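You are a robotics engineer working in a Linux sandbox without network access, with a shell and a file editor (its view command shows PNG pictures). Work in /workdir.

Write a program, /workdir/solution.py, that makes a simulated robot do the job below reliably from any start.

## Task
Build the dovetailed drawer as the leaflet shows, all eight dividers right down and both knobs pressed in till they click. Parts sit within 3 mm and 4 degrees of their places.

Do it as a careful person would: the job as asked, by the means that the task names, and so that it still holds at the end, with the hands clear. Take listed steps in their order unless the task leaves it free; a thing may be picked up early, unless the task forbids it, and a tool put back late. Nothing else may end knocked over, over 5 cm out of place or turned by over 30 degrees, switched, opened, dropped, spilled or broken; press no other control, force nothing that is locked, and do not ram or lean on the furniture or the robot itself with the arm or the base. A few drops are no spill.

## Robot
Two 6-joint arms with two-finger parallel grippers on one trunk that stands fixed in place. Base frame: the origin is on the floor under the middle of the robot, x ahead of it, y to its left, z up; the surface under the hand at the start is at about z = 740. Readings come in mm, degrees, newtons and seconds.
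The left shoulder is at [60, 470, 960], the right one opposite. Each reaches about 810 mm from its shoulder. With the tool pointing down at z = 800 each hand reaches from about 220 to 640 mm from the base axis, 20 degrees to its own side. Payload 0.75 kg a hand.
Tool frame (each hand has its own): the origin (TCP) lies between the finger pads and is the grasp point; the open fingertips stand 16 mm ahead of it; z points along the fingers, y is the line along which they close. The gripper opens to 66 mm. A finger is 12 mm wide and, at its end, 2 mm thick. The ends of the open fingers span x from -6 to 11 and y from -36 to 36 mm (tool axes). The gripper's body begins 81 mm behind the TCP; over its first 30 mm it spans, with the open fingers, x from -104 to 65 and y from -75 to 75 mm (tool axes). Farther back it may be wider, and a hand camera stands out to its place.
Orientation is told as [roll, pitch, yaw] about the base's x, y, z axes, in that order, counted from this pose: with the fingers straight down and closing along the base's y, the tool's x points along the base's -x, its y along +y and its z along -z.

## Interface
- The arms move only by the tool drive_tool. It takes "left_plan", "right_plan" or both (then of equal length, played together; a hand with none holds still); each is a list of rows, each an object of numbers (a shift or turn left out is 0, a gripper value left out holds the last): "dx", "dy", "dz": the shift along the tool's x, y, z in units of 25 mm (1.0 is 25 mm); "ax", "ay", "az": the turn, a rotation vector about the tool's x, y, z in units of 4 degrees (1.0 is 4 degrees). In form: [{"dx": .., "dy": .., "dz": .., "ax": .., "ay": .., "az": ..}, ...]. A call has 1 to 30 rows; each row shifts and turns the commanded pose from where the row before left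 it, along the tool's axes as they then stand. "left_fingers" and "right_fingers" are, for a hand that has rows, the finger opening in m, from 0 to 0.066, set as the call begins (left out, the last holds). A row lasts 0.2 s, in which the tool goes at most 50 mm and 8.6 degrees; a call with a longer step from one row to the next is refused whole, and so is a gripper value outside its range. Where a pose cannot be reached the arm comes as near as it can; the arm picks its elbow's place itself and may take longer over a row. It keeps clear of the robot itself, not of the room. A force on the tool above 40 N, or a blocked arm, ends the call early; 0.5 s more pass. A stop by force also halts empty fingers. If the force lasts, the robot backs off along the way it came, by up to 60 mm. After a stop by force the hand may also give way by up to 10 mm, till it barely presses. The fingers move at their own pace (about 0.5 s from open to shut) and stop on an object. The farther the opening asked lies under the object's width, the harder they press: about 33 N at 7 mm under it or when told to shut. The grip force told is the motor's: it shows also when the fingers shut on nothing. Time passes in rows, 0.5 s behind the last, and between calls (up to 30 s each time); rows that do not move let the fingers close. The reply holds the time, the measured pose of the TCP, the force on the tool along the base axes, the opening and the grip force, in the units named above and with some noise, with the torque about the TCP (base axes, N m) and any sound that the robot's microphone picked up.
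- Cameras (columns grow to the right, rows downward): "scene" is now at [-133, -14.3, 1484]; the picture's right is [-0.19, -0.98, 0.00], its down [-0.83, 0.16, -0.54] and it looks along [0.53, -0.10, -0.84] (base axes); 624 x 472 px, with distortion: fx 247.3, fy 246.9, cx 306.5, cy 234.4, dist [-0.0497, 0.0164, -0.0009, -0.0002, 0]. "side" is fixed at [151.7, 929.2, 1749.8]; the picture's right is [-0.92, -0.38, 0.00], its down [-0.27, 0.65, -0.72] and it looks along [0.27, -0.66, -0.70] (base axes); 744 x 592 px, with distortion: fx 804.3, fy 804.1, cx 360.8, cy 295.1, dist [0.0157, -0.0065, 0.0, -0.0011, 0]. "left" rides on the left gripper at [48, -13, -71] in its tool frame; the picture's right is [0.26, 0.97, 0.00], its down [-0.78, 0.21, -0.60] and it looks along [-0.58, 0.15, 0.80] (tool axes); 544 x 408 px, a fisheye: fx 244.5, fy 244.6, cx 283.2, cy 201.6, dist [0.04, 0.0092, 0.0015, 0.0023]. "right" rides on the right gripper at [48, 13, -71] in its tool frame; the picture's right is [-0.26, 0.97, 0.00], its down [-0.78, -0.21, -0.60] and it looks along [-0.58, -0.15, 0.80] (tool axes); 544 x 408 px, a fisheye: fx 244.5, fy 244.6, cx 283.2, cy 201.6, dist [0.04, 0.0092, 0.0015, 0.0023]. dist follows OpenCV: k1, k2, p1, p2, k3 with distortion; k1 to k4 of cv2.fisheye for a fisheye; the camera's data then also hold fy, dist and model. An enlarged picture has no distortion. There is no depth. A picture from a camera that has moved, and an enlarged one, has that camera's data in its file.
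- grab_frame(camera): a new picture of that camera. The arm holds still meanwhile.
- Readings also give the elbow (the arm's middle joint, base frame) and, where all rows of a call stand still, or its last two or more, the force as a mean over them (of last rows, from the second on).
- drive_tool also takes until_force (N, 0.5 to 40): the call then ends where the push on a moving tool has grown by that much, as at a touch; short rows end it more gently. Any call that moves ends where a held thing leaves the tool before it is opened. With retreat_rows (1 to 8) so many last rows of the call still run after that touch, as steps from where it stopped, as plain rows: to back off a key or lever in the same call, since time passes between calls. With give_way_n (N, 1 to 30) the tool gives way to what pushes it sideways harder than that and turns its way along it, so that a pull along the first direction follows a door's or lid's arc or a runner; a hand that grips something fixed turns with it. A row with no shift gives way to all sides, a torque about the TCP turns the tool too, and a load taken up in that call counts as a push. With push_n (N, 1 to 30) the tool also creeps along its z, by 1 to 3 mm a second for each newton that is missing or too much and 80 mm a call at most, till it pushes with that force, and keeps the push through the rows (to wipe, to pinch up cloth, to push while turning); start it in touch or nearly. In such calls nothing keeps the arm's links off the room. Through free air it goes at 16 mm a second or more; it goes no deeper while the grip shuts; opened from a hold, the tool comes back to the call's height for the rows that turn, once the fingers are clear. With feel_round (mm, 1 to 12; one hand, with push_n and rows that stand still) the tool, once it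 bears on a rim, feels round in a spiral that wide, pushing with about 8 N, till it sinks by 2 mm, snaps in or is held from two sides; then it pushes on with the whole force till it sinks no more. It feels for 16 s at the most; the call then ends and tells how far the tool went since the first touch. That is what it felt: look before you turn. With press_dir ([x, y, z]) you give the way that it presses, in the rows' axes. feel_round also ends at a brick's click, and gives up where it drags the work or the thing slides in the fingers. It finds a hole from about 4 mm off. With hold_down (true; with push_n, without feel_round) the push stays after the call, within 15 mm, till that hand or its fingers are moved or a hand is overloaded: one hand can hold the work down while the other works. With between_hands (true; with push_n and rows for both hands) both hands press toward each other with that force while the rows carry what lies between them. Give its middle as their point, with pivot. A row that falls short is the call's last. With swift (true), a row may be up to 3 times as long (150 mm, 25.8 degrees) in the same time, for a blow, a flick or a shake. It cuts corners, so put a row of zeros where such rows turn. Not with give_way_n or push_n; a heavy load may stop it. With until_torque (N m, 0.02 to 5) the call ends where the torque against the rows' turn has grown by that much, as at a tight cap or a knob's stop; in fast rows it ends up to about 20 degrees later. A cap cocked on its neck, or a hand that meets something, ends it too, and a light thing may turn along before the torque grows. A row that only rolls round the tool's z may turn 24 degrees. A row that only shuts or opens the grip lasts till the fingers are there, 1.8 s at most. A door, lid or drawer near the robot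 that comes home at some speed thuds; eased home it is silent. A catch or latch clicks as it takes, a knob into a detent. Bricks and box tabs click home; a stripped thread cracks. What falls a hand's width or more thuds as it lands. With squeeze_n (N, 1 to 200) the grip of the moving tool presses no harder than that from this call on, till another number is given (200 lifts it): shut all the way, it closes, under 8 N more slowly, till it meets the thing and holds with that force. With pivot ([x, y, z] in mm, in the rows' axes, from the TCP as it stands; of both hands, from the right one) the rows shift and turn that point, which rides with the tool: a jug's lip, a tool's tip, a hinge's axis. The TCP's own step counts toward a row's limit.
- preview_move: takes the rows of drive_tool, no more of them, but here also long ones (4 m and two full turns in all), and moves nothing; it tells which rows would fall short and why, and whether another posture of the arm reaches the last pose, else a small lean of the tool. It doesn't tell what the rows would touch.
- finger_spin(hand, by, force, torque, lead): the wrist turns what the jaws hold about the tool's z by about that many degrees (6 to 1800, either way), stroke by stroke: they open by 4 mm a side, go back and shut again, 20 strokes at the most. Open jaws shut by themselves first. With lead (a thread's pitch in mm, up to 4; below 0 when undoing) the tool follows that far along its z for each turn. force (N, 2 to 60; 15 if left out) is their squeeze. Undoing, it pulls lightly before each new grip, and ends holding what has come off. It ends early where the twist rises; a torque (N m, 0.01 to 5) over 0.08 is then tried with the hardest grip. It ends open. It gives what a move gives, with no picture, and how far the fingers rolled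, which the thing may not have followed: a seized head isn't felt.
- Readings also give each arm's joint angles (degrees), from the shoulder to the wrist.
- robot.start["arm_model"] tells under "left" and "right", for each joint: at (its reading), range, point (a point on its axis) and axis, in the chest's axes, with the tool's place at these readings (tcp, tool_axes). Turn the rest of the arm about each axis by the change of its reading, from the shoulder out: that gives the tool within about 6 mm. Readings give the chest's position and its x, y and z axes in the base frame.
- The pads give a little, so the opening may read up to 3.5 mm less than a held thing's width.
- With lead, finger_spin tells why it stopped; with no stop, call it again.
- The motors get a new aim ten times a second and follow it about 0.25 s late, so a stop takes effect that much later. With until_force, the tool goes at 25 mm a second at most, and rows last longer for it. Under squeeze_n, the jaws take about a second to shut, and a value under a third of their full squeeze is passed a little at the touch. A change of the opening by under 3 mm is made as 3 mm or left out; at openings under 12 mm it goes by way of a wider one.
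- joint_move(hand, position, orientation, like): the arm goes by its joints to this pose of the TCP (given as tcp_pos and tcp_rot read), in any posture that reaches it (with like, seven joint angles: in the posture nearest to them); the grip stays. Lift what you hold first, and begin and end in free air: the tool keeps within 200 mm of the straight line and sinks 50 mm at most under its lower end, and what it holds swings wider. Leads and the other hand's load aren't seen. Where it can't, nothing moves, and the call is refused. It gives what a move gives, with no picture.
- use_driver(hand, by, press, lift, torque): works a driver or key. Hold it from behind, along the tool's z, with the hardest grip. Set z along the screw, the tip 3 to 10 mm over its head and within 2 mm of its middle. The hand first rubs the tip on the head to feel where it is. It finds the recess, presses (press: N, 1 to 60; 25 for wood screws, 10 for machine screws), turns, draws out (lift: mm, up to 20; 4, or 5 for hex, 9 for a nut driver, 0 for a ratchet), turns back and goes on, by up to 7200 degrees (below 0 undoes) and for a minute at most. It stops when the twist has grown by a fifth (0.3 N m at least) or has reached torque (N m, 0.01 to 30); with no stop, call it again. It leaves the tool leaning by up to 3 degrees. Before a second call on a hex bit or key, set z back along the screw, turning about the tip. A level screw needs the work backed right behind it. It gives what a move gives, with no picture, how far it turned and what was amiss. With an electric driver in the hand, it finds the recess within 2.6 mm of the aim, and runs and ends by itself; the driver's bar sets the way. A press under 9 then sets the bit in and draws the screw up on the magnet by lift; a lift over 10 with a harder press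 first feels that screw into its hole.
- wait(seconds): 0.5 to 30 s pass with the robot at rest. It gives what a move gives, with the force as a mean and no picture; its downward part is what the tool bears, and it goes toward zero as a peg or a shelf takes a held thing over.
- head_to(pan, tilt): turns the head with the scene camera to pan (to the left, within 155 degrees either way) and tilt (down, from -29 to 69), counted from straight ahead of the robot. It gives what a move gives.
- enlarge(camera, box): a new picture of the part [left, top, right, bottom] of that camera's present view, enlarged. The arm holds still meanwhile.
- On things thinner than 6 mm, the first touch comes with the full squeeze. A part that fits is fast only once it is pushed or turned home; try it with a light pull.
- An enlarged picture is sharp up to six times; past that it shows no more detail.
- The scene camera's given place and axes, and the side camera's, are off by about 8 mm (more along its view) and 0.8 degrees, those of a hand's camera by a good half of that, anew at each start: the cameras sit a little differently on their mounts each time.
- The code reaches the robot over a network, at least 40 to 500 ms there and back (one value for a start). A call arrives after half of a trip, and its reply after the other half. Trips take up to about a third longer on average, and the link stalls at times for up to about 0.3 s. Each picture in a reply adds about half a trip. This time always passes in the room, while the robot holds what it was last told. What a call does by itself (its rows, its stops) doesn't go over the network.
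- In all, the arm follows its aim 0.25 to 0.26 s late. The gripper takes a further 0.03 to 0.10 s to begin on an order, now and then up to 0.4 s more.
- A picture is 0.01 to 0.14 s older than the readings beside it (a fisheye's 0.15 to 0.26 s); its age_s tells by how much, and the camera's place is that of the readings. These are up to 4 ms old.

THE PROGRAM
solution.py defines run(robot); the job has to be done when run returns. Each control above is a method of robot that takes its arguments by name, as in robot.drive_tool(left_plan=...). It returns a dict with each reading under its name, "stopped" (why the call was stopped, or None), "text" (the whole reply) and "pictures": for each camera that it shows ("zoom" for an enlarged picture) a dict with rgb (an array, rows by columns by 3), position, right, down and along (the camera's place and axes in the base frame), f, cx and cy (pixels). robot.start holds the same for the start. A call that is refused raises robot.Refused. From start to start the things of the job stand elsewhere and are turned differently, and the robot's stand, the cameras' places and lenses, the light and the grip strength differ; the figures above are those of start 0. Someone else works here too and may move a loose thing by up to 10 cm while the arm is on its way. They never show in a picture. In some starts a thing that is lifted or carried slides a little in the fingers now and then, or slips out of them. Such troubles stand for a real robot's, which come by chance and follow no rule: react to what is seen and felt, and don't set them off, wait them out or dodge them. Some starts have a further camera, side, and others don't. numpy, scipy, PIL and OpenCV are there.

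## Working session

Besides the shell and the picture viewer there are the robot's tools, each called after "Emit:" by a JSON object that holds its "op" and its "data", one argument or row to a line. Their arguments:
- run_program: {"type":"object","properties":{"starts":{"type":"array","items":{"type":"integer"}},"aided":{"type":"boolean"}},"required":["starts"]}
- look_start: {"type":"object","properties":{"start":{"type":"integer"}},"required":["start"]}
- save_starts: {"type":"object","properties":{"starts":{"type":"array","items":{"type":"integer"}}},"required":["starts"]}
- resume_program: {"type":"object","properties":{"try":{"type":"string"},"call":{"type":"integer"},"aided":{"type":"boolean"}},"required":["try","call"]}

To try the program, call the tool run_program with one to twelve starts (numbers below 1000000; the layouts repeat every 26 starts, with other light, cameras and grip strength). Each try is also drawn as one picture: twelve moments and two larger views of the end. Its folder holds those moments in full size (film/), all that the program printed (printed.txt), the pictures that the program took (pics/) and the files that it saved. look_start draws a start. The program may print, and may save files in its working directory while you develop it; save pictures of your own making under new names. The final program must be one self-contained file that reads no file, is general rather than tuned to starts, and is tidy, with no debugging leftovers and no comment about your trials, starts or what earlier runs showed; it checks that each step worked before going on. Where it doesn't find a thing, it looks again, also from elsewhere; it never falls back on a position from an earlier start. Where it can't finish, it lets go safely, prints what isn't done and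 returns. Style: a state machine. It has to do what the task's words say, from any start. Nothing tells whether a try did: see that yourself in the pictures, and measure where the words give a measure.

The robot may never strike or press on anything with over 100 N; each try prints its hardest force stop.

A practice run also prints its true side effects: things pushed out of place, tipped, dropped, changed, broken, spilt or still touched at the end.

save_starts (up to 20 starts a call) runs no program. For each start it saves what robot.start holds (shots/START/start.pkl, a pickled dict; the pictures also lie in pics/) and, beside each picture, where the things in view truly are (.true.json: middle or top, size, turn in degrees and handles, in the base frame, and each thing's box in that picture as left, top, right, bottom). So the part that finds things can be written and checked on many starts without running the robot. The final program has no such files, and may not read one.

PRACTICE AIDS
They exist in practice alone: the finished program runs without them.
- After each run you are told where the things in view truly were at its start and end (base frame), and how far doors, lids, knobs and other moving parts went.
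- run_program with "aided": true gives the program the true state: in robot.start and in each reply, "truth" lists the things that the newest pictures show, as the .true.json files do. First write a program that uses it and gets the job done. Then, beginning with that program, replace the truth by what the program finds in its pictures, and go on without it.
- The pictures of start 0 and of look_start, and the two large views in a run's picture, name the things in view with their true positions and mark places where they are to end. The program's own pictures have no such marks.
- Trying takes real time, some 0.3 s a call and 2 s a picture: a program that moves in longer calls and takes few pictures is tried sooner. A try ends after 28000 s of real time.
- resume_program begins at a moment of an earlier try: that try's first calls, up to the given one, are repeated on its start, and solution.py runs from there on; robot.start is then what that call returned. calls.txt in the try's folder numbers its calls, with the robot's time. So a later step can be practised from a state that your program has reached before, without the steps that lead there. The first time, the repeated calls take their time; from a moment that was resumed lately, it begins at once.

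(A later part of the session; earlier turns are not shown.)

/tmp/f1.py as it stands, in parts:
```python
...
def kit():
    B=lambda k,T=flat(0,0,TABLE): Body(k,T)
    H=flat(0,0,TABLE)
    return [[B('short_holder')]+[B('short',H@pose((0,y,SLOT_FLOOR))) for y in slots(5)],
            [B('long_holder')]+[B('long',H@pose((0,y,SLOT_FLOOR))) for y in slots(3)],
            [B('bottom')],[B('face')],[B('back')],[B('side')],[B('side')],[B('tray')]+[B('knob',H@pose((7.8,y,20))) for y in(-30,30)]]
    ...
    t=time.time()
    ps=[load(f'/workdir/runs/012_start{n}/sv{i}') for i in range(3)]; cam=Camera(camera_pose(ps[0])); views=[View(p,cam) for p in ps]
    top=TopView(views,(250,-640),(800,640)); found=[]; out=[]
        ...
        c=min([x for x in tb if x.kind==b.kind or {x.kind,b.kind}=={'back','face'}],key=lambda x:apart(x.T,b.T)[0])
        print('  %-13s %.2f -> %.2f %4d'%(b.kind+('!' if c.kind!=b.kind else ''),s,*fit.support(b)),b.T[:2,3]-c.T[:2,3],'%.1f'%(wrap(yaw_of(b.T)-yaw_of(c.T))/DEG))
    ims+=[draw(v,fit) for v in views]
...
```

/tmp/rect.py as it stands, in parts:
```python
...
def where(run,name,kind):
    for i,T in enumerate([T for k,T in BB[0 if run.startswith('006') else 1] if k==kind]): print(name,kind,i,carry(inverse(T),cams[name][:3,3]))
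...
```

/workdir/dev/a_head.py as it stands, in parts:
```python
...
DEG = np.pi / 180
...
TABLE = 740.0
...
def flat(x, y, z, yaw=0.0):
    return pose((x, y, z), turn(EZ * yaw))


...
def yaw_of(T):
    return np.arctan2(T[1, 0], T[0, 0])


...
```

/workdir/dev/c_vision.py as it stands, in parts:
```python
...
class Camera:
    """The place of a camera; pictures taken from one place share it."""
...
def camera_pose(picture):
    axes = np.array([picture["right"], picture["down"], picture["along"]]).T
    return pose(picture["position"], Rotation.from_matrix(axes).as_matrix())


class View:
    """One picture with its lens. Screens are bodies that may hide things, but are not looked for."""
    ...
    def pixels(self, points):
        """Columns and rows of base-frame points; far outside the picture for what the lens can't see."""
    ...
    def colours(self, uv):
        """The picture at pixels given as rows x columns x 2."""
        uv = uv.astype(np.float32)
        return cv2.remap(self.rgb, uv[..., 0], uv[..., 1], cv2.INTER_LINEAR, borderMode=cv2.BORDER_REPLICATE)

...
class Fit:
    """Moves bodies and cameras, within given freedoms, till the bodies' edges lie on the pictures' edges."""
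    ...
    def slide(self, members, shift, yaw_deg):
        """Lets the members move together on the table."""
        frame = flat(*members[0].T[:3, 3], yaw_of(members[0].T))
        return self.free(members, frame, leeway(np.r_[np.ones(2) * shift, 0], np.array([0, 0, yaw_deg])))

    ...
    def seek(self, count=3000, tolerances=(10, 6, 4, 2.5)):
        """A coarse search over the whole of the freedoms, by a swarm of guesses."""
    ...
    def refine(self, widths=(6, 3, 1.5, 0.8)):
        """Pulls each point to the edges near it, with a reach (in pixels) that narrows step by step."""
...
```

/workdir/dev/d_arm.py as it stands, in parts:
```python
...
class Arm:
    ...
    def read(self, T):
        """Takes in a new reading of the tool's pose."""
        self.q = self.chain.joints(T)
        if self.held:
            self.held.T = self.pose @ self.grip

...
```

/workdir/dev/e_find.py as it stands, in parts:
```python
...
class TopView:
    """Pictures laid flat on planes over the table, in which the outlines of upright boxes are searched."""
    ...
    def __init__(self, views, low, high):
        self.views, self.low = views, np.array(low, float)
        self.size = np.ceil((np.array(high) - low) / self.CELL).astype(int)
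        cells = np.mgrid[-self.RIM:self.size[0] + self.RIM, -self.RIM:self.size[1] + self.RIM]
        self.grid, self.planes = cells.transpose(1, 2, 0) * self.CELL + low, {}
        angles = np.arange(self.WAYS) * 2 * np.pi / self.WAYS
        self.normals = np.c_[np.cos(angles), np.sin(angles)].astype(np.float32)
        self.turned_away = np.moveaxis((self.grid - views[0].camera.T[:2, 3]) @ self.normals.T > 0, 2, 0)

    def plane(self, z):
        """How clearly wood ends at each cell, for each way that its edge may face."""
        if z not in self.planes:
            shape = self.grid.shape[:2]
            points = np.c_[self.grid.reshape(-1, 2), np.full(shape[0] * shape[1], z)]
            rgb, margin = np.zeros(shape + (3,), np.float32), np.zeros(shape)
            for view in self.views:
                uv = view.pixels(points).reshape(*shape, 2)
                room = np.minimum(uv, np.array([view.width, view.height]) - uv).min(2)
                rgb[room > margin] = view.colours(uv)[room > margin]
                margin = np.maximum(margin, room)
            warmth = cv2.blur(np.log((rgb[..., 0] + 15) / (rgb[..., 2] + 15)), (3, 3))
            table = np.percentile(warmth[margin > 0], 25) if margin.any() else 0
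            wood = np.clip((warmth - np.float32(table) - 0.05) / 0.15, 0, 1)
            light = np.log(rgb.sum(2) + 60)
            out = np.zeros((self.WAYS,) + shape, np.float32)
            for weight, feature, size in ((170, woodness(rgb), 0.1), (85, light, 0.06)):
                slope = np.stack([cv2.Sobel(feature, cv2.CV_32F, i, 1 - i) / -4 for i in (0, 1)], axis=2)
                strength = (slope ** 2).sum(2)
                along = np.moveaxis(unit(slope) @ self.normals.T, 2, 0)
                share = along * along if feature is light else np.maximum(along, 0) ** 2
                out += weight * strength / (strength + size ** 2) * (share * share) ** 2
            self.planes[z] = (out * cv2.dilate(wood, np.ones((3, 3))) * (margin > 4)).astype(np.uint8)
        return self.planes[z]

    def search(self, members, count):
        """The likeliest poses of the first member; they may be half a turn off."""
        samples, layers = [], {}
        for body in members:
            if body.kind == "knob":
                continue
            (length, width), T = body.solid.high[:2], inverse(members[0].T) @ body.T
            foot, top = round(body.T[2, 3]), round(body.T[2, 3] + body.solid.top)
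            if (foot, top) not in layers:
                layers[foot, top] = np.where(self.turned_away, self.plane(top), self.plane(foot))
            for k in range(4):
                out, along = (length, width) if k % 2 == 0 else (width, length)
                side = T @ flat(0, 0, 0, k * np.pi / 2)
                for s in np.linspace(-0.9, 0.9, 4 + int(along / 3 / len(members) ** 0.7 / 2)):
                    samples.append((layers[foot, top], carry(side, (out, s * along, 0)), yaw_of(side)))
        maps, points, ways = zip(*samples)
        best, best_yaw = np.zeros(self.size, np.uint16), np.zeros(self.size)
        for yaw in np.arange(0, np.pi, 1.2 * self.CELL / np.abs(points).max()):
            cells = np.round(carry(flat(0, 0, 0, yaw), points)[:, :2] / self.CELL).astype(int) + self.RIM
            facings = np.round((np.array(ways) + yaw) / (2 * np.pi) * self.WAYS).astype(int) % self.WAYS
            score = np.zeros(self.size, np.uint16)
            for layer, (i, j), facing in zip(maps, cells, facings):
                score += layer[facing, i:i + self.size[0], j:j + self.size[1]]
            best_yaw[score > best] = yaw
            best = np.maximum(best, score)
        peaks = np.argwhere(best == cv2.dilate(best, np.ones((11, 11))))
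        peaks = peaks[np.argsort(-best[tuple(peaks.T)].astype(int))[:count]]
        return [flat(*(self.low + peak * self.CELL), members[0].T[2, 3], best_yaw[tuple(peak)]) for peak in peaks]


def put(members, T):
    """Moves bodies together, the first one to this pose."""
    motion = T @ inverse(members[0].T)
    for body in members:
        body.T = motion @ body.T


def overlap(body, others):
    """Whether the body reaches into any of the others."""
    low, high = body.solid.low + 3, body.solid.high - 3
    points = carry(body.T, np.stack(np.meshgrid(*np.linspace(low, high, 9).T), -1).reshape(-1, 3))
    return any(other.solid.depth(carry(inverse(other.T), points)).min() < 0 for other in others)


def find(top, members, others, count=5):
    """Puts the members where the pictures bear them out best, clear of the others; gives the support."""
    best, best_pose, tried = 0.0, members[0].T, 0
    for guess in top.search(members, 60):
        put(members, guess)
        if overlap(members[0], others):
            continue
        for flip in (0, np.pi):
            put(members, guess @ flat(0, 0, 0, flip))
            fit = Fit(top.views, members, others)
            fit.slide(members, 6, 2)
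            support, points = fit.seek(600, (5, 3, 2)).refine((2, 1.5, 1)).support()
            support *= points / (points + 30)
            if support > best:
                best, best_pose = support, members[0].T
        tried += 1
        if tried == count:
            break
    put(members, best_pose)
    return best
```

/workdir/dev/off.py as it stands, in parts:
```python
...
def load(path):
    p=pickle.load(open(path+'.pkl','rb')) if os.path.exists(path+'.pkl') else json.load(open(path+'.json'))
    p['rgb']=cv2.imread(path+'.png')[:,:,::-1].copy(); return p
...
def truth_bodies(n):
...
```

View /workdir/pics/m.png

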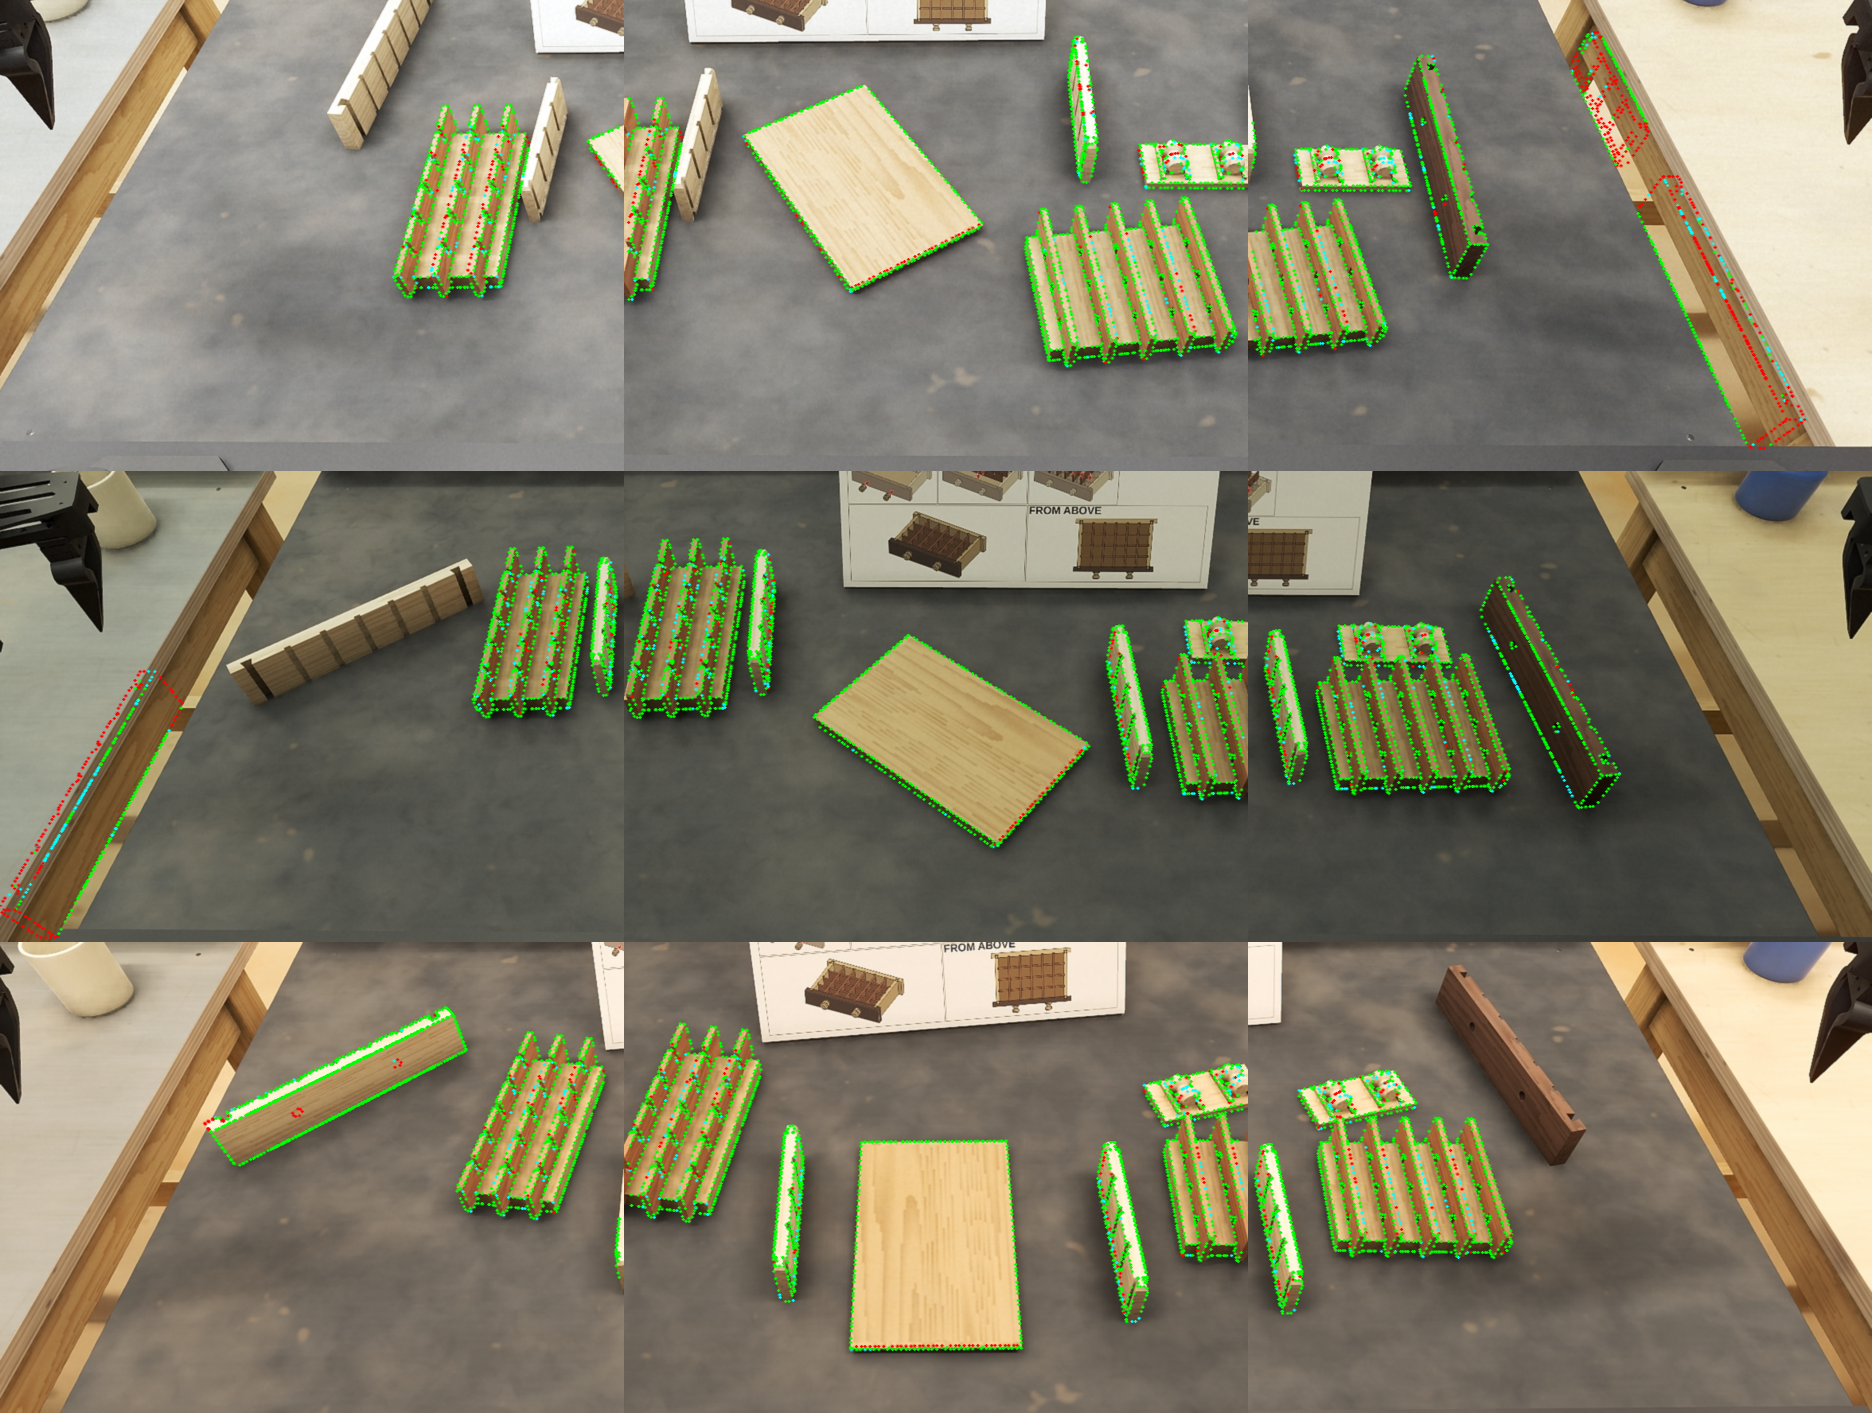

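```bash
cd /workdir/dev; python - <<'E'
s=open('e_find.py').read()
old=s[s.index("    def plane(self, z):"):s.index("            light = np.log")]
new='''    def flatten(self, z):
        """The colours on a plane, how wooden they are, and where the pictures show them."""
        shape = self.grid.shape[:2]
        points = np.c_[self.grid.reshape(-1, 2), np.full(shape[0] * shape[1], z)]
        rgb, margin = np.zeros(shape + (3,), np.float32), np.zeros(shape)
        for view in self.views:
            uv = view.pixels(points).reshape(*shape, 2)
            room = np.minimum(uv, np.array([view.width, view.height]) - uv).min(2)
            rgb[room > margin] = view.colours(uv)[room > margin]
            margin = np.maximum(margin, room)
        warmth = cv2.blur(np.log((rgb[..., 0] + 15) / (rgb[..., 2] + 15)), (3, 3))
        table = np.percentile(warmth[margin > 0], 25) if margin.any() else 0
        return rgb, np.clip((warmth - np.float32(table) - 0.05) / 0.15, 0, 1), margin > 4

    def tabletop(self):
        """The cells inside the rim of the largest grey patch."""
        _, wood, seen = self.flatten(TABLE)
        grey = ((wood < 0.5) & seen)[self.RIM:-self.RIM, self.RIM:-self.RIM].astype(np.uint8)
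        _, labels, stats, _ = cv2.connectedComponentsWithStats(cv2.erode(grey, np.ones((7, 7))))
        out = np.zeros_like(grey)
        if len(stats) > 1:
            patch = labels == 1 + np.argmax(stats[1:, cv2.CC_STAT_AREA])
            cv2.fillConvexPoly(out, cv2.convexHull(cv2.findNonZero(patch.astype(np.uint8))), 1)
        return out

    def plane(self, z):
        """How clearly wood ends at each cell, for each way that its edge may face."""
        if z not in self.planes:
            rgb, wood, seen = self.flatten(z)
'''
s=s.replace(old,new).replace("np.zeros((self.WAYS,) + shape, np.float32)","np.zeros(self.turned_away.shape, np.float32)").replace("* (margin > 4)).astype","* seen).astype")
s=s.replace("@ self.normals.T > 0, 2, 0)\n","@ self.normals.T > 0, 2, 0)\n        self.on_table = self.tabletop()\n")
s=s.replace("        peaks = np.argwhere(best == cv2.dilate(best, np.ones((11, 11))))","        best *= self.on_table\n        peaks = np.argwhere((best == cv2.dilate(best, np.ones((11, 11)))) & (best > 0))")
open('e_find.py','w').write(s)
E
python /tmp/f1.py 45 29 47 30 32 50 51 34 27
```

```text
start 45 7.7 s 8.0 [-0.29 -0.31  1.51 -1.08  0.41 -0.53]
  short_holder  0.54 -> 0.83  476 [12.22 -6.12] -0.1
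  long_holder   0.51 -> 0.81  352 [10.90 -5.38] -179.5
  bottom        0.38 -> 0.75  292 [12.10 -5.16] -179.6
  face!         0.59 -> 0.64  208 [11.78 -3.20] -179.1
  back!         0.50 -> 0.69  273 [12.29 -4.64] 0.6
  side          0.62 -> 0.79  219 [12.14 -5.34] -179.5
  side          0.62 -> 0.73  426 [11.37 -4.40] -179.9
  tray          0.58 -> 0.74  250 [12.17 -5.53] 0.3
start 29 6.9 s 7.2 [ 0.37 -0.59 -1.55  0.01 -0.61  0.67]
  short_holder  0.67 -> 0.81  403 [  1.90 -19.20] -0.9
  long_holder   0.54 -> 0.79  458 [ 10.76 -19.88] 178.7
  bottom        0.48 -> 0.80  268 [  6.54 -18.90] -0.9
  face          0.61 -> 0.78  318 [ -0.21 -20.41] -0.6
  back          0.55 -> 0.87  374 [ 12.76 -19.78] -0.3
  side          0.73 -> 0.81  467 [  8.99 -20.36] -0.5
  side          0.72 -> 0.81  512 [  3.84 -19.31] -0.9
  tray          0.61 -> 0.72  178 [  1.21 -20.78] -1.3
start 47 6.8 s 7.1 [ 0.07 -0.80 -1.07 -0.48 -0.08  0.10]
  short_holder  0.67 -> 0.74  444 [-3.65 -0.56] -0.1
  long_holder   0.68 -> 0.80  364 [-2.60  0.41] -0.0
  bottom        0.70 -> 0.79  273 [-3.09 -0.43] -179.6
  face          0.66 -> 0.75  314 [-3.84 -0.02] -0.5
  back          0.77 -> 0.90  327 [-2.32  0.43] 0.2
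  side          0.71 -> 0.76  492 [-3.07  0.35] -0.0
  side          0.70 -> 0.80  209 [-3.79 -0.27] 179.7
  tray          0.59 -> 0.68  237 [-3.78 -0.03] -0.5
start 30 7.2 s 7.5 [-0.05  0.22  1.06 -0.24  0.00 -0.01]
  short_holder  0.61 -> 0.83  408 [-3.19 12.83] 0.8
  long_holder   0.65 -> 0.84  445 [-9.19 15.00] -179.7
  bottom        0.34 -> 0.76  248 [-6.12 12.28] -179.4
  face!         0.73 -> 0.77  348 [-10.41  17.01] 0.1
  back          0.79 -> 0.89  329 [-10.93  16.63] 0.1
  side          0.73 -> 0.84  309 [-7.90 13.65] 0.8
  side          0.72 -> 0.80  565 [-4.90 11.93] 1.0
  tray          0.62 -> 0.79  227 [-4.27 14.39] 1.0
start 32 7.1 s 7.4 [-0.06 -0.22 -1.22  0.27  0.12 -0.15]
  short_holder  0.59 -> 0.73  456 [ 4.66 -0.73] -0.8
  long_holder   0.60 -> 0.83  266 [10.89 -0.64] 180.0
  bottom        0.47 -> 0.79  313 [ 7.77 -0.05] -0.1
  face          0.59 -> 0.75  237 [ 3.27 -2.70] -0.6
  back          0.68 -> 0.87  225 [11.97 -3.03] -0.9
  side          0.68 -> 0.76  513 [ 9.35 -0.79] -0.6
  side          0.68 -> 0.79  250 [ 5.85 -0.86] -0.9
  tray          0.59 -> 0.76  219 [ 4.22 -3.42] -0.8
start 50 6.7 s 7.1 [-0.18  0.06  1.30 -0.52  0.11 -0.11]
  short_holder  0.57 -> 0.73  490 [ 0.63  2.04] -0.1
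  long_holder   0.59 -> 0.78  213 [ 0.24  4.25] 0.2
  bottom        0.48 -> 0.72  359 [ 0.74  3.57] 179.6
  face          0.73 -> 0.82  494 [ 1.02  2.39] 0.4
  back          0.67 -> 0.77  309 [-0.13  4.55] 179.8
  side          0.70 -> 0.81  271 [ 0.99  3.07] -179.3
  side          0.63 -> 0.75  323 [ 0.47  3.83] 179.6
  tray          0.50 -> 0.71  123 [ 0.48  2.32] 0.3
start 51 7.3 s 7.6 [-0.22  0.19  0.06  0.20  0.34 -0.40]
  short_holder  0.75 -> 0.82  482 [-3.44  2.55] -0.2
  long_holder   0.73 -> 0.84  367 [-2.47  3.83] -0.8
  bottom        0.62 -> 0.71  272 [-2.55  3.55] -0.5
  face          0.71 -> 0.80  302 [-3.82  1.99] -0.4
  back          0.85 -> 0.92  599 [-2.33  3.25] -0.5
  side          0.72 -> 0.76  509 [-2.37  3.56] -0.1
  side          0.70 -> 0.79  260 [-3.46  2.76] -0.4
  tray          0.62 -> 0.76  282 [-3.66  1.97] -0.3
start 34 6.7 s 7.0 [ 0.05 -0.39  0.46 -0.68  0.04 -0.08]
  short_holder  0.68 -> 0.81  250 [  0.20 -13.42] -1.0
  long_holder   0.60 -> 0.76  413 [  7.87 -12.48] 179.3
  bottom        0.47 -> 0.79  314 [  4.53 -13.57] 179.5
  face!         0.69 -> 0.75  536 [ 10.05 -13.08] -1.2
  back!         0.54 -> 0.68  274 [ -1.78 -13.67] -1.0
  side          0.71 -> 0.79  481 [  1.77 -13.77] -1.0
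  side          0.69 -> 0.82  219 [  7.31 -12.54] 178.8
  tray          0.57 -> 0.78  107 [ -0.73 -14.92] -1.3
start 27 7.2 s 7.5 [-0.11 -0.67  0.45 -1.12  0.24 -0.31]
  short_holder  0.65 -> 0.76  392 [ 4.15  1.26] 0.2
  long_holder   0.55 -> 0.66  555 [-0.34  1.83] 0.2
  bottom        0.47 -> 0.80  312 [ 1.39  1.34] 0.3
  face          0.61 -> 0.71  351 [ 5.67  0.82] 0.7
  back          0.68 -> 0.86  320 [-2.03  2.75] -0.0
  side          0.69 -> 0.81  337 [ 0.58  1.85] 0.7
  side          0.67 -> 0.78  493 [ 2.65  2.32] 0.4
  tray          0.55 -> 0.71  168 [ 4.11  2.35] 0.5
```

```bash
cd /workdir/dev; sed -i "s|'%.1f'%(wrap(yaw_of(b.T)-yaw_of(c.T))/DEG))|'%.1f'%(wrap(yaw_of(b.T)-yaw_of(c.T))/DEG),b.T[:2,3].round(),b.T[:2,1])|" /tmp/f1.py; python /tmp/f1.py 45 50 47 34 | grep -E "start|side|back|face"; python - <<'E'
import json
print(open('/workdir/shots/19/pics/000_scene.true.json').read()[:1500])
E
```

```text
start 45 6.9 s 7.2 [-0.29 -0.31  1.51 -1.08  0.41 -0.53]
  face!         0.59 -> 0.64  208 [11.78 -3.20] -179.1 [ 734.00  467.00] [ 0.07  1.00]
  back!         0.50 -> 0.69  273 [12.29 -4.64] 0.6 [ 560.00 -372.00] [-0.03 -1.00]
  side          0.62 -> 0.79  219 [12.14 -5.34] -179.5 [ 630.00 -157.00] [-0.01 -1.00]
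  side          0.62 -> 0.73  426 [11.37 -4.40] -179.9 [ 572.00  249.00] [ 0.03  1.00]
start 50 6.9 s 7.2 [-0.18  0.06  1.30 -0.52  0.11 -0.11]
  face          0.73 -> 0.82  494 [ 1.02  2.39] 0.4 [ 646.00 -311.00] [-0.17 -0.99]
  back          0.67 -> 0.77  309 [-0.13  4.55] 179.8 [ 531.00  581.00] [ 0.04  1.00]
  side          0.70 -> 0.81  271 [ 0.99  3.07] -179.3 [414.00 -51.00] [-0.14 -0.99]
  side          0.63 -> 0.75  323 [ 0.47  3.83] 179.6 [ 512.00  317.00] [-0.03  1.00]
start 47 6.7 s 7.0 [ 0.07 -0.80 -1.07 -0.48 -0.08  0.10]
  face          0.66 -> 0.75  314 [-3.84 -0.02] -0.5 [ 454.00 -342.00] [-0.01 -1.00]
  back          0.77 -> 0.90  327 [-2.32  0.43] 0.2 [ 466.00  484.00] [ 0.15  0.99]
  side          0.71 -> 0.76  492 [-3.07  0.35] -0.0 [ 566.00  248.00] [-0.05 -1.00]
  side          0.70 -> 0.80  209 [-3.79 -0.27] 179.7 [ 571.00 -112.00] [-0.02 -1.00]
start 34 6.4 s 6.7 [ 0.05 -0.39  0.46 -0.68  0.04 -0.08]
  face!         0.69 -> 0.75  536 [ 10.05 -13.08] -1.2 [ 606.00  289.00] [-0.10  0.99]
  back!         0.54 -> 0.68  274 [ -1.78 -13.67] -1.0 [ 560.00 -555.00] [-0.09 -1.00]
  side          0.71 -> 0.79  481 [  1.77 -13.77] -1.0 [ 578.00 -273.00] [ 0.02  1.00]
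  side          0.69 -> 0.82  219 [  7.31 -12.54] 178.8 [ 516.00   96.00] [ 0.00  1.00]
{"time_s": 0.0, "things": [{"name": "oak drawer bottom", "centre": [528.0, 86.0, 745.0], "size": [240.0, 150.0, 11.0], "yaw": 32.0, "tilt": 0, "foot_top_z": [740.0, 751.0], "box": [264, 198, 328, 255]}, {"name": "dovetailed side", "centre": [561.0, 253.0, 768.0], "size": [12.0, 168.0, 56.0], "yaw": -92.0, "tilt": 0, "foot_top_z": [740.0, 796.0], "box": [244, 192, 258, 234]}, {"name": "dovetailed side", "centre": [618.0, -152.0, 768.0], "size": [12.0, 168.0, 56.0], "yaw": 89.0, "tilt": 0, "foot_top_z": [740.0, 796.0], "box": [354, 197, 361, 226]}, {"name": "ash back board", "centre": [722.0, 470.0, 768.0], "size": [280.0, 16.0, 56.0], "yaw": 175.0, "tilt": 0, "foot_top_z": [740.0, 796.0], "box": [192, 164, 223, 212]}, {"name": "walnut face board", "centre": [548.0, -367.0, 768.0], "size": [280.0, 56.0, 18.0], "yaw": 178.0, "tilt": 90, "foot_top_z": [740.0, 796.0], "box": [406, 190, 429, 255]}, {"name": "long divider", "centre": [491.0, 366.0, 767.0], "size": [235.0, 6.0, 38.0], "yaw": 1.0, "tilt": 0, "foot_top_z": [748.0, 786.0], "box": [207, 200, 227, 255]}, {"name": "long divider", "centre": [491.0, 331.0, 767.0], "size": [235.0, 6.0, 38.0], "yaw": 1.0, "tilt": 0, "foot_top_z": [748.0, 786.0], "box": [217, 200, 236, 255]}, {"name": "long divider", "centre": [492.0, 296.0, 767.0], "size": [235.0, 6.0, 38.0], "yaw": 1.0, "tilt": 0, "foot_top_z": [748.0, 786.0], "box": [228, 200, 244, 255]}, {"name": "short divider", "centre": [382.0, -106.0, 767.0], "size": [156.0, 6.0, 38.0],
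```

```bash
cd /workdir; ls runs/00[3-5]*/ runs/00[3-5]*/pics | head -60; cat runs/012_start27/printed.txt | head -50
```

```text
runs/003_start0/:
calls.txt
film
film.png
pics
printed.txt
solution.py
z_leaf.png
z_leaf1.png
z_leaf_side.png
z_left.png
z_mid.png
z_r1.png
z_r2.png
z_right.png
z_s1.png
z_s2.png

runs/003_start0/pics:
000_left.json
000_left.png
000_right.json
000_right.png
000_scene.json
000_scene.png
000_side.json
000_side.png
001_zoom.json
001_zoom.png
002_zoom.json
002_zoom.png
003_zoom.json
003_zoom.png
004_zoom.json
004_zoom.png
005_zoom.json
005_zoom.png
006_zoom.json
006_zoom.png
007_zoom.json
007_zoom.png
008_zoom.json
008_zoom.png
009_zoom.json
009_zoom.png
011_zoom.json
011_zoom.png

runs/004_start0/:
calls.txt
film
film.png
pics
printed.txt
solution.py

runs/004_start0/pics:
000_left.json
000_left.png
000_right.json
```

```bash
cd /workdir/dev; python - <<'E'
s=open('e_find.py').read()
i=s.index("def find(")
s=s[:i]+'''def fit_either_way(views, members, others, shift=6):
    """Fits the members as they stand and turned end for end, and leaves them the better way; gives the support."""
    start, results = members[0].T, []
    for flip in (0, np.pi):
        put(members, start @ flat(0, 0, 0, flip))
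        fit = Fit(views, members, others)
        fit.slide(members, shift, 2)
        support, points = fit.seek(600, (5, 3, 2)).refine((2, 1.5, 1)).support()
        results.append(((support - 0.45) * points, support * points / (points + 30), members[0].T))
    _, support, best = max(results, key=lambda result: result[0])
    put(members, best)
    return support


def find(top, members, others, count=4):
    """Puts the members where the pictures bear them out best, clear of the others; gives the support."""
    results = [(0.0, members[0].T)]
    for guess in top.search(members, 60):
        put(members, guess)
        if len(results) <= count and not overlap(members[0], others):
            results.append((fit_either_way(top.views, members, others), members[0].T))
    support, best = max(results, key=lambda result: result[0])
    put(members, best)
    return support
'''
open('e_find.py','w').write(s)
E
python /tmp/f1.py 45 50 47 34 27 29 30 32 51| grep -E "start|side|back|face|tray"
```

```text
start 45 6.4 s 6.7 [-0.32 -0.20  1.57 -0.99  0.47 -0.57]
  face          0.59 -> 0.79  283 [13.28 -5.95] 0.4 [ 561.00 -373.00] [-0.03 -1.00]
  back          0.44 -> 0.47  555 [-151.27 -219.76] -176.8 [ 571.00  250.00] [ 0.03  1.00]
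  side          0.62 -> 0.81  255 [12.50 -5.77] 0.4 [ 631.00 -158.00] [ 0.01  1.00]
  side          0.43 -> 0.45  200 [ 103.34  215.65] 178.1 [ 664.00  469.00] [ 0.07  1.00]
  tray          0.58 -> 0.73  249 [13.00 -6.14] 0.4 [ 568.00 -280.00] [-0.01  1.00]
start 50 6.1 s 6.4 [-0.17  0.06  1.31 -0.53  0.09 -0.09]
  face          0.73 -> 0.82  495 [ 0.61  2.60] 0.4 [ 646.00 -310.00] [-0.17 -0.99]
  back          0.66 -> 0.87  360 [-0.11  4.65] -0.2 [ 531.00  581.00] [-0.04 -1.00]
  side          0.70 -> 0.81  277 [ 0.81  3.19] -179.3 [414.00 -51.00] [-0.14 -0.99]
  side          0.63 -> 0.74  368 [ 0.26  3.62] -0.4 [ 512.00  317.00] [ 0.03 -1.00]
  tray          0.50 -> 0.71  123 [ 0.17  2.44] 0.3 [640.00 -76.00] [ 0.07  1.00]
start 47 6.2 s 6.6 [ 0.05 -0.78 -1.04 -0.47 -0.05  0.07]
  face          0.66 -> 0.75  314 [-3.63 -0.22] -0.5 [ 454.00 -342.00] [-0.01 -1.00]
  back          0.77 -> 0.90  327 [-2.55 -0.05] 0.2 [ 465.00  484.00] [ 0.15  0.99]
  side          0.71 -> 0.75  492 [-3.22  0.08] 0.0 [ 566.00  248.00] [-0.05 -1.00]
  side          0.68 -> 0.76  238 [-3.72 -0.40] -0.3 [ 571.00 -112.00] [ 0.02  1.00]
  tray          0.59 -> 0.68  237 [-3.55 -0.21] -0.4 [ 724.00 -247.00] [ 0.01  1.00]
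start 34 6.1 s 6.4 [ 0.06 -0.38  0.46 -0.68  0.02 -0.06]
  face!         0.69 -> 0.75  536 [ 10.20 -12.95] -1.2 [ 606.00  289.00] [-0.10  0.99]
  back!         0.54 -> 0.68  274 [ -1.88 -13.46] -1.0 [ 560.00 -554.00] [-0.09 -1.00]
  side          0.71 -> 0.79  481 [  1.76 -13.65] -1.0 [ 578.00 -273.00] [ 0.02  1.00]
  side          0.68 -> 0.79  253 [  7.41 -12.58] -1.1 [ 516.00   96.00] [-0.00 -1.00]
  tray          0.57 -> 0.78  107 [ -0.79 -14.76] -1.3 [ 595.00 -436.00] [ 0.11  0.99]
start 27 6.3 s 6.7 [-0.11 -0.67  0.45 -1.12  0.24 -0.31]
  face          0.61 -> 0.71  351 [ 5.67  0.82] 0.7 [ 478.00 -499.00] [ 0.29 -0.96]
  back          0.68 -> 0.86  320 [-2.03  2.75] -0.0 [ 579.00  352.00] [ 0.10 -0.99]
  side          0.69 -> 0.81  337 [ 0.58  1.85] 0.7 [ 461.00  148.00] [-0.08 -1.00]
  side          0.67 -> 0.78  493 [ 2.65  2.32] 0.4 [ 546.00 -218.00] [-0.01  1.00]
  tray          0.55 -> 0.71  168 [ 4.11  2.35] 0.5 [ 628.00 -362.00] [-0.04  1.00]
start 29 6.3 s 6.6 [ 0.33 -0.56 -1.49  0.04 -0.55  0.62]
  face          0.61 -> 0.79  315 [  0.33 -21.05] -0.6 [ 500.00 -469.00] [ 0.09 -1.00]
  back          0.41 -> 0.43  502 [  16.48 -295.85] -123.3 [ 597.00  200.00] [-0.07  1.00]
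  side          0.72 -> 0.81  512 [  4.18 -19.78] -0.9 [ 476.00 -187.00] [-0.04  1.00]
  side          0.44 -> 0.55  245 [  30.35  216.05] 122.7 [ 621.00  435.00] [ 0.80  0.60]
  tray          0.61 -> 0.73  177 [  1.74 -21.33] -1.2 [ 582.00 -330.00] [ 0.04  1.00]
start 30 6.3 s 6.6 [-0.06  0.22  1.06 -0.24  0.00 -0.00]
  face!         0.73 -> 0.77  348 [-10.39  16.98] 0.1 [ 595.00  482.00] [ 0.75  0.66]
  back          0.79 -> 0.89  329 [-10.90  16.60] 0.1 [ 594.00  482.00] [ 0.75  0.66]
  side          0.73 -> 0.84  309 [-7.90 13.64] 0.8 [ 419.00  142.00] [ 0.03 -1.00]
  side          0.72 -> 0.80  565 [-4.91 11.92] 1.0 [ 398.00 -171.00] [-0.05  1.00]
  tray          0.62 -> 0.79  226 [-4.29 14.37] 1.0 [ 596.00 -290.00] [-0.27  0.96]
start 32 6.3 s 6.6 [-0.06 -0.22 -1.22  0.27  0.12 -0.15]
  face          0.59 -> 0.75  237 [ 3.27 -2.70] -0.6 [ 640.00 -393.00] [-0.25 -0.97]
  back          0.68 -> 0.87  225 [11.97 -3.03] -0.9 [ 706.00  518.00] [-0.11  0.99]
  side          0.68 -> 0.76  513 [ 9.35 -0.79] -0.6 [ 493.00  239.00] [-0.08 -1.00]
  side          0.68 -> 0.79  250 [ 5.85 -0.86] -0.9 [ 522.00 -125.00] [-0.04  1.00]
  tray          0.59 -> 0.76  219 [ 4.22 -3.42] -0.8 [ 739.00 -239.00] [-0.62  0.79]
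start 51 6.5 s 6.8 [-0.22  0.19  0.06  0.20  0.34 -0.40]
  face          0.71 -> 0.80  302 [-3.82  1.99] -0.4 [ 574.00 -403.00] [ 0.20 -0.98]
  back          0.85 -> 0.92  599 [-2.33  3.25] -0.5 [ 480.00  216.00] [ 0.04  1.00]
  side          0.72 -> 0.76  509 [-2.37  3.56] -0.1 [ 518.00  259.00] [-0.00 -1.00]
  side          0.70 -> 0.79  260 [-3.46  2.76] -0.4 [ 570.00 -151.00] [-0.04  1.00]
  tray          0.62 -> 0.76  282 [-3.66  1.97] -0.3 [ 543.00 -250.00] [-0.24  0.97]
```

```bash
cd /workdir/dev; cat > /tmp/f2.py <<'E'
exec(open('/tmp/f1.py').read().split('ims=[]')[0])
for n in map(int,sys.argv[1:]):
  ps=[load(f'/workdir/runs/012_start{n}/sv{i}') for i in range(3)]; cam=Camera(camera_pose(ps[0])); views=[View(p,cam) for p in ps]
  top=TopView(views,(250,-640),(800,640)); tb=truth_bodies(n)
  for m in kit()[4:6]:
    print(m[0].kind,[(b.T[:2,3].round(),round(yaw_of(b.T)/DEG)) for b in tb if b.kind in(m[0].kind,'face')])
    for g in top.search(m,9):
        put(m,g); s=fit_either_way(views,m,[])
        print('  ',g[:2,3],round(yaw_of(g)/DEG),'%.2f'%s,m[0].T[:2,3])
L=np.where(top.turned_away,top.plane(796),top.plane(740)); im=cv2.cvtColor(L.max(0)[::-1,::-1],cv2.COLOR_GRAY2BGR); cv2.imwrite('/workdir/pics/m.png',cv2.resize(im,None,fx=2,fy=2))
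E
python /tmp/f2.py 45 29
```

```text
back [(array([ 722.00,  470.00]), 175), (array([ 548.00, -367.00]), 178)]
   [ 572.00 -378.00] 178 0.50 [ 571.19 -376.90]
   [ 526.00 -376.00] 178 0.43 [ 535.16 -375.57]
   [ 544.00  294.00] 2 0.33 [ 549.21  294.24]
   [ 514.00  364.00] 2 0.32 [ 518.58  363.84]
   [ 514.00  292.00] 2 0.36 [ 516.51  293.63]
   [ 558.00  364.00] 1 0.32 [ 544.92  364.61]
   [ 582.00  260.00] 179 0.43 [ 585.13  260.81]
   [ 560.00  260.00] 179 0.39 [ 553.21  261.54]
   [ 546.00  314.00] 2 0.31 [ 548.89  312.86]
side [(array([ 561.00,  253.00]), 178), (array([ 618.00, -152.00]), -1), (array([ 548.00, -367.00]), 178)]
   [ 506.00  290.00] 2 0.39 [ 508.35  288.39]
   [422.00 -98.00] 7 0.39 [417.38 -98.97]
   [ 408.00 -100.00] 5 0.40 [ 404.93 -100.28]
   [ 550.00  292.00] 3 0.32 [ 547.68  292.67]
   [ 464.00  288.00] 2 0.37 [ 472.23  287.41]
   [ 504.00  310.00] 0 0.38 [ 497.93  288.43]
   [ 504.00  360.00] 2 0.32 [ 508.55  359.67]
   [ 590.00  258.00] 178 0.57 [ 595.32  258.49]
   [ 560.00 -304.00] 90 0.33 [ 557.25 -307.69]
back [(array([ 581.00,  496.00]), 127), (array([ 500.00, -448.00]), -174)]
   [ 500.00 -468.00] 6 0.59 [ 498.56 -467.85]
   [ 480.00 -470.00] 6 0.47 [ 476.52 -469.89]
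   [ 566.00  230.00] 2 0.32 [ 572.01  225.00]
   [ 596.00  232.00] 2 0.31 [ 595.12  239.05]
   [ 418.00   48.00] 51 0.24 [ 414.07   48.00]
   [ 584.00  300.00] 1 0.32 [ 587.94  298.85]
   [444.00 -72.00] 51 0.25 [443.59 -73.36]
   [ 626.00  300.00] 2 0.28 [ 626.28  299.35]
   [ 638.00  298.00] 179 0.28 [ 627.54  299.22]
side [(array([ 591.00,  219.00]), -176), (array([ 472.00, -167.00]), 3), (array([ 500.00, -448.00]), -174)]
   [ 590.00  190.00] 3 0.73 [ 588.67  190.04]
   [ 472.00 -188.00] 2 0.72 [ 471.35 -188.23]
   [ 572.00  228.00] 2 0.43 [ 573.71  227.32]
   [ 586.00  230.00] 3 0.43 [ 589.46  227.68]
   [ 606.00  230.00] 3 0.41 [ 595.49  227.83]
   [ 466.00 -242.00] 0 0.34 [ 457.50 -242.56]
   [ 618.00  230.00] 3 0.42 [ 613.90  239.94]
   [ 430.00 -242.00] 2 0.36 [ 437.95 -242.70]
   [ 554.00 -464.00] 7 0.37 [ 551.93 -460.37]
```

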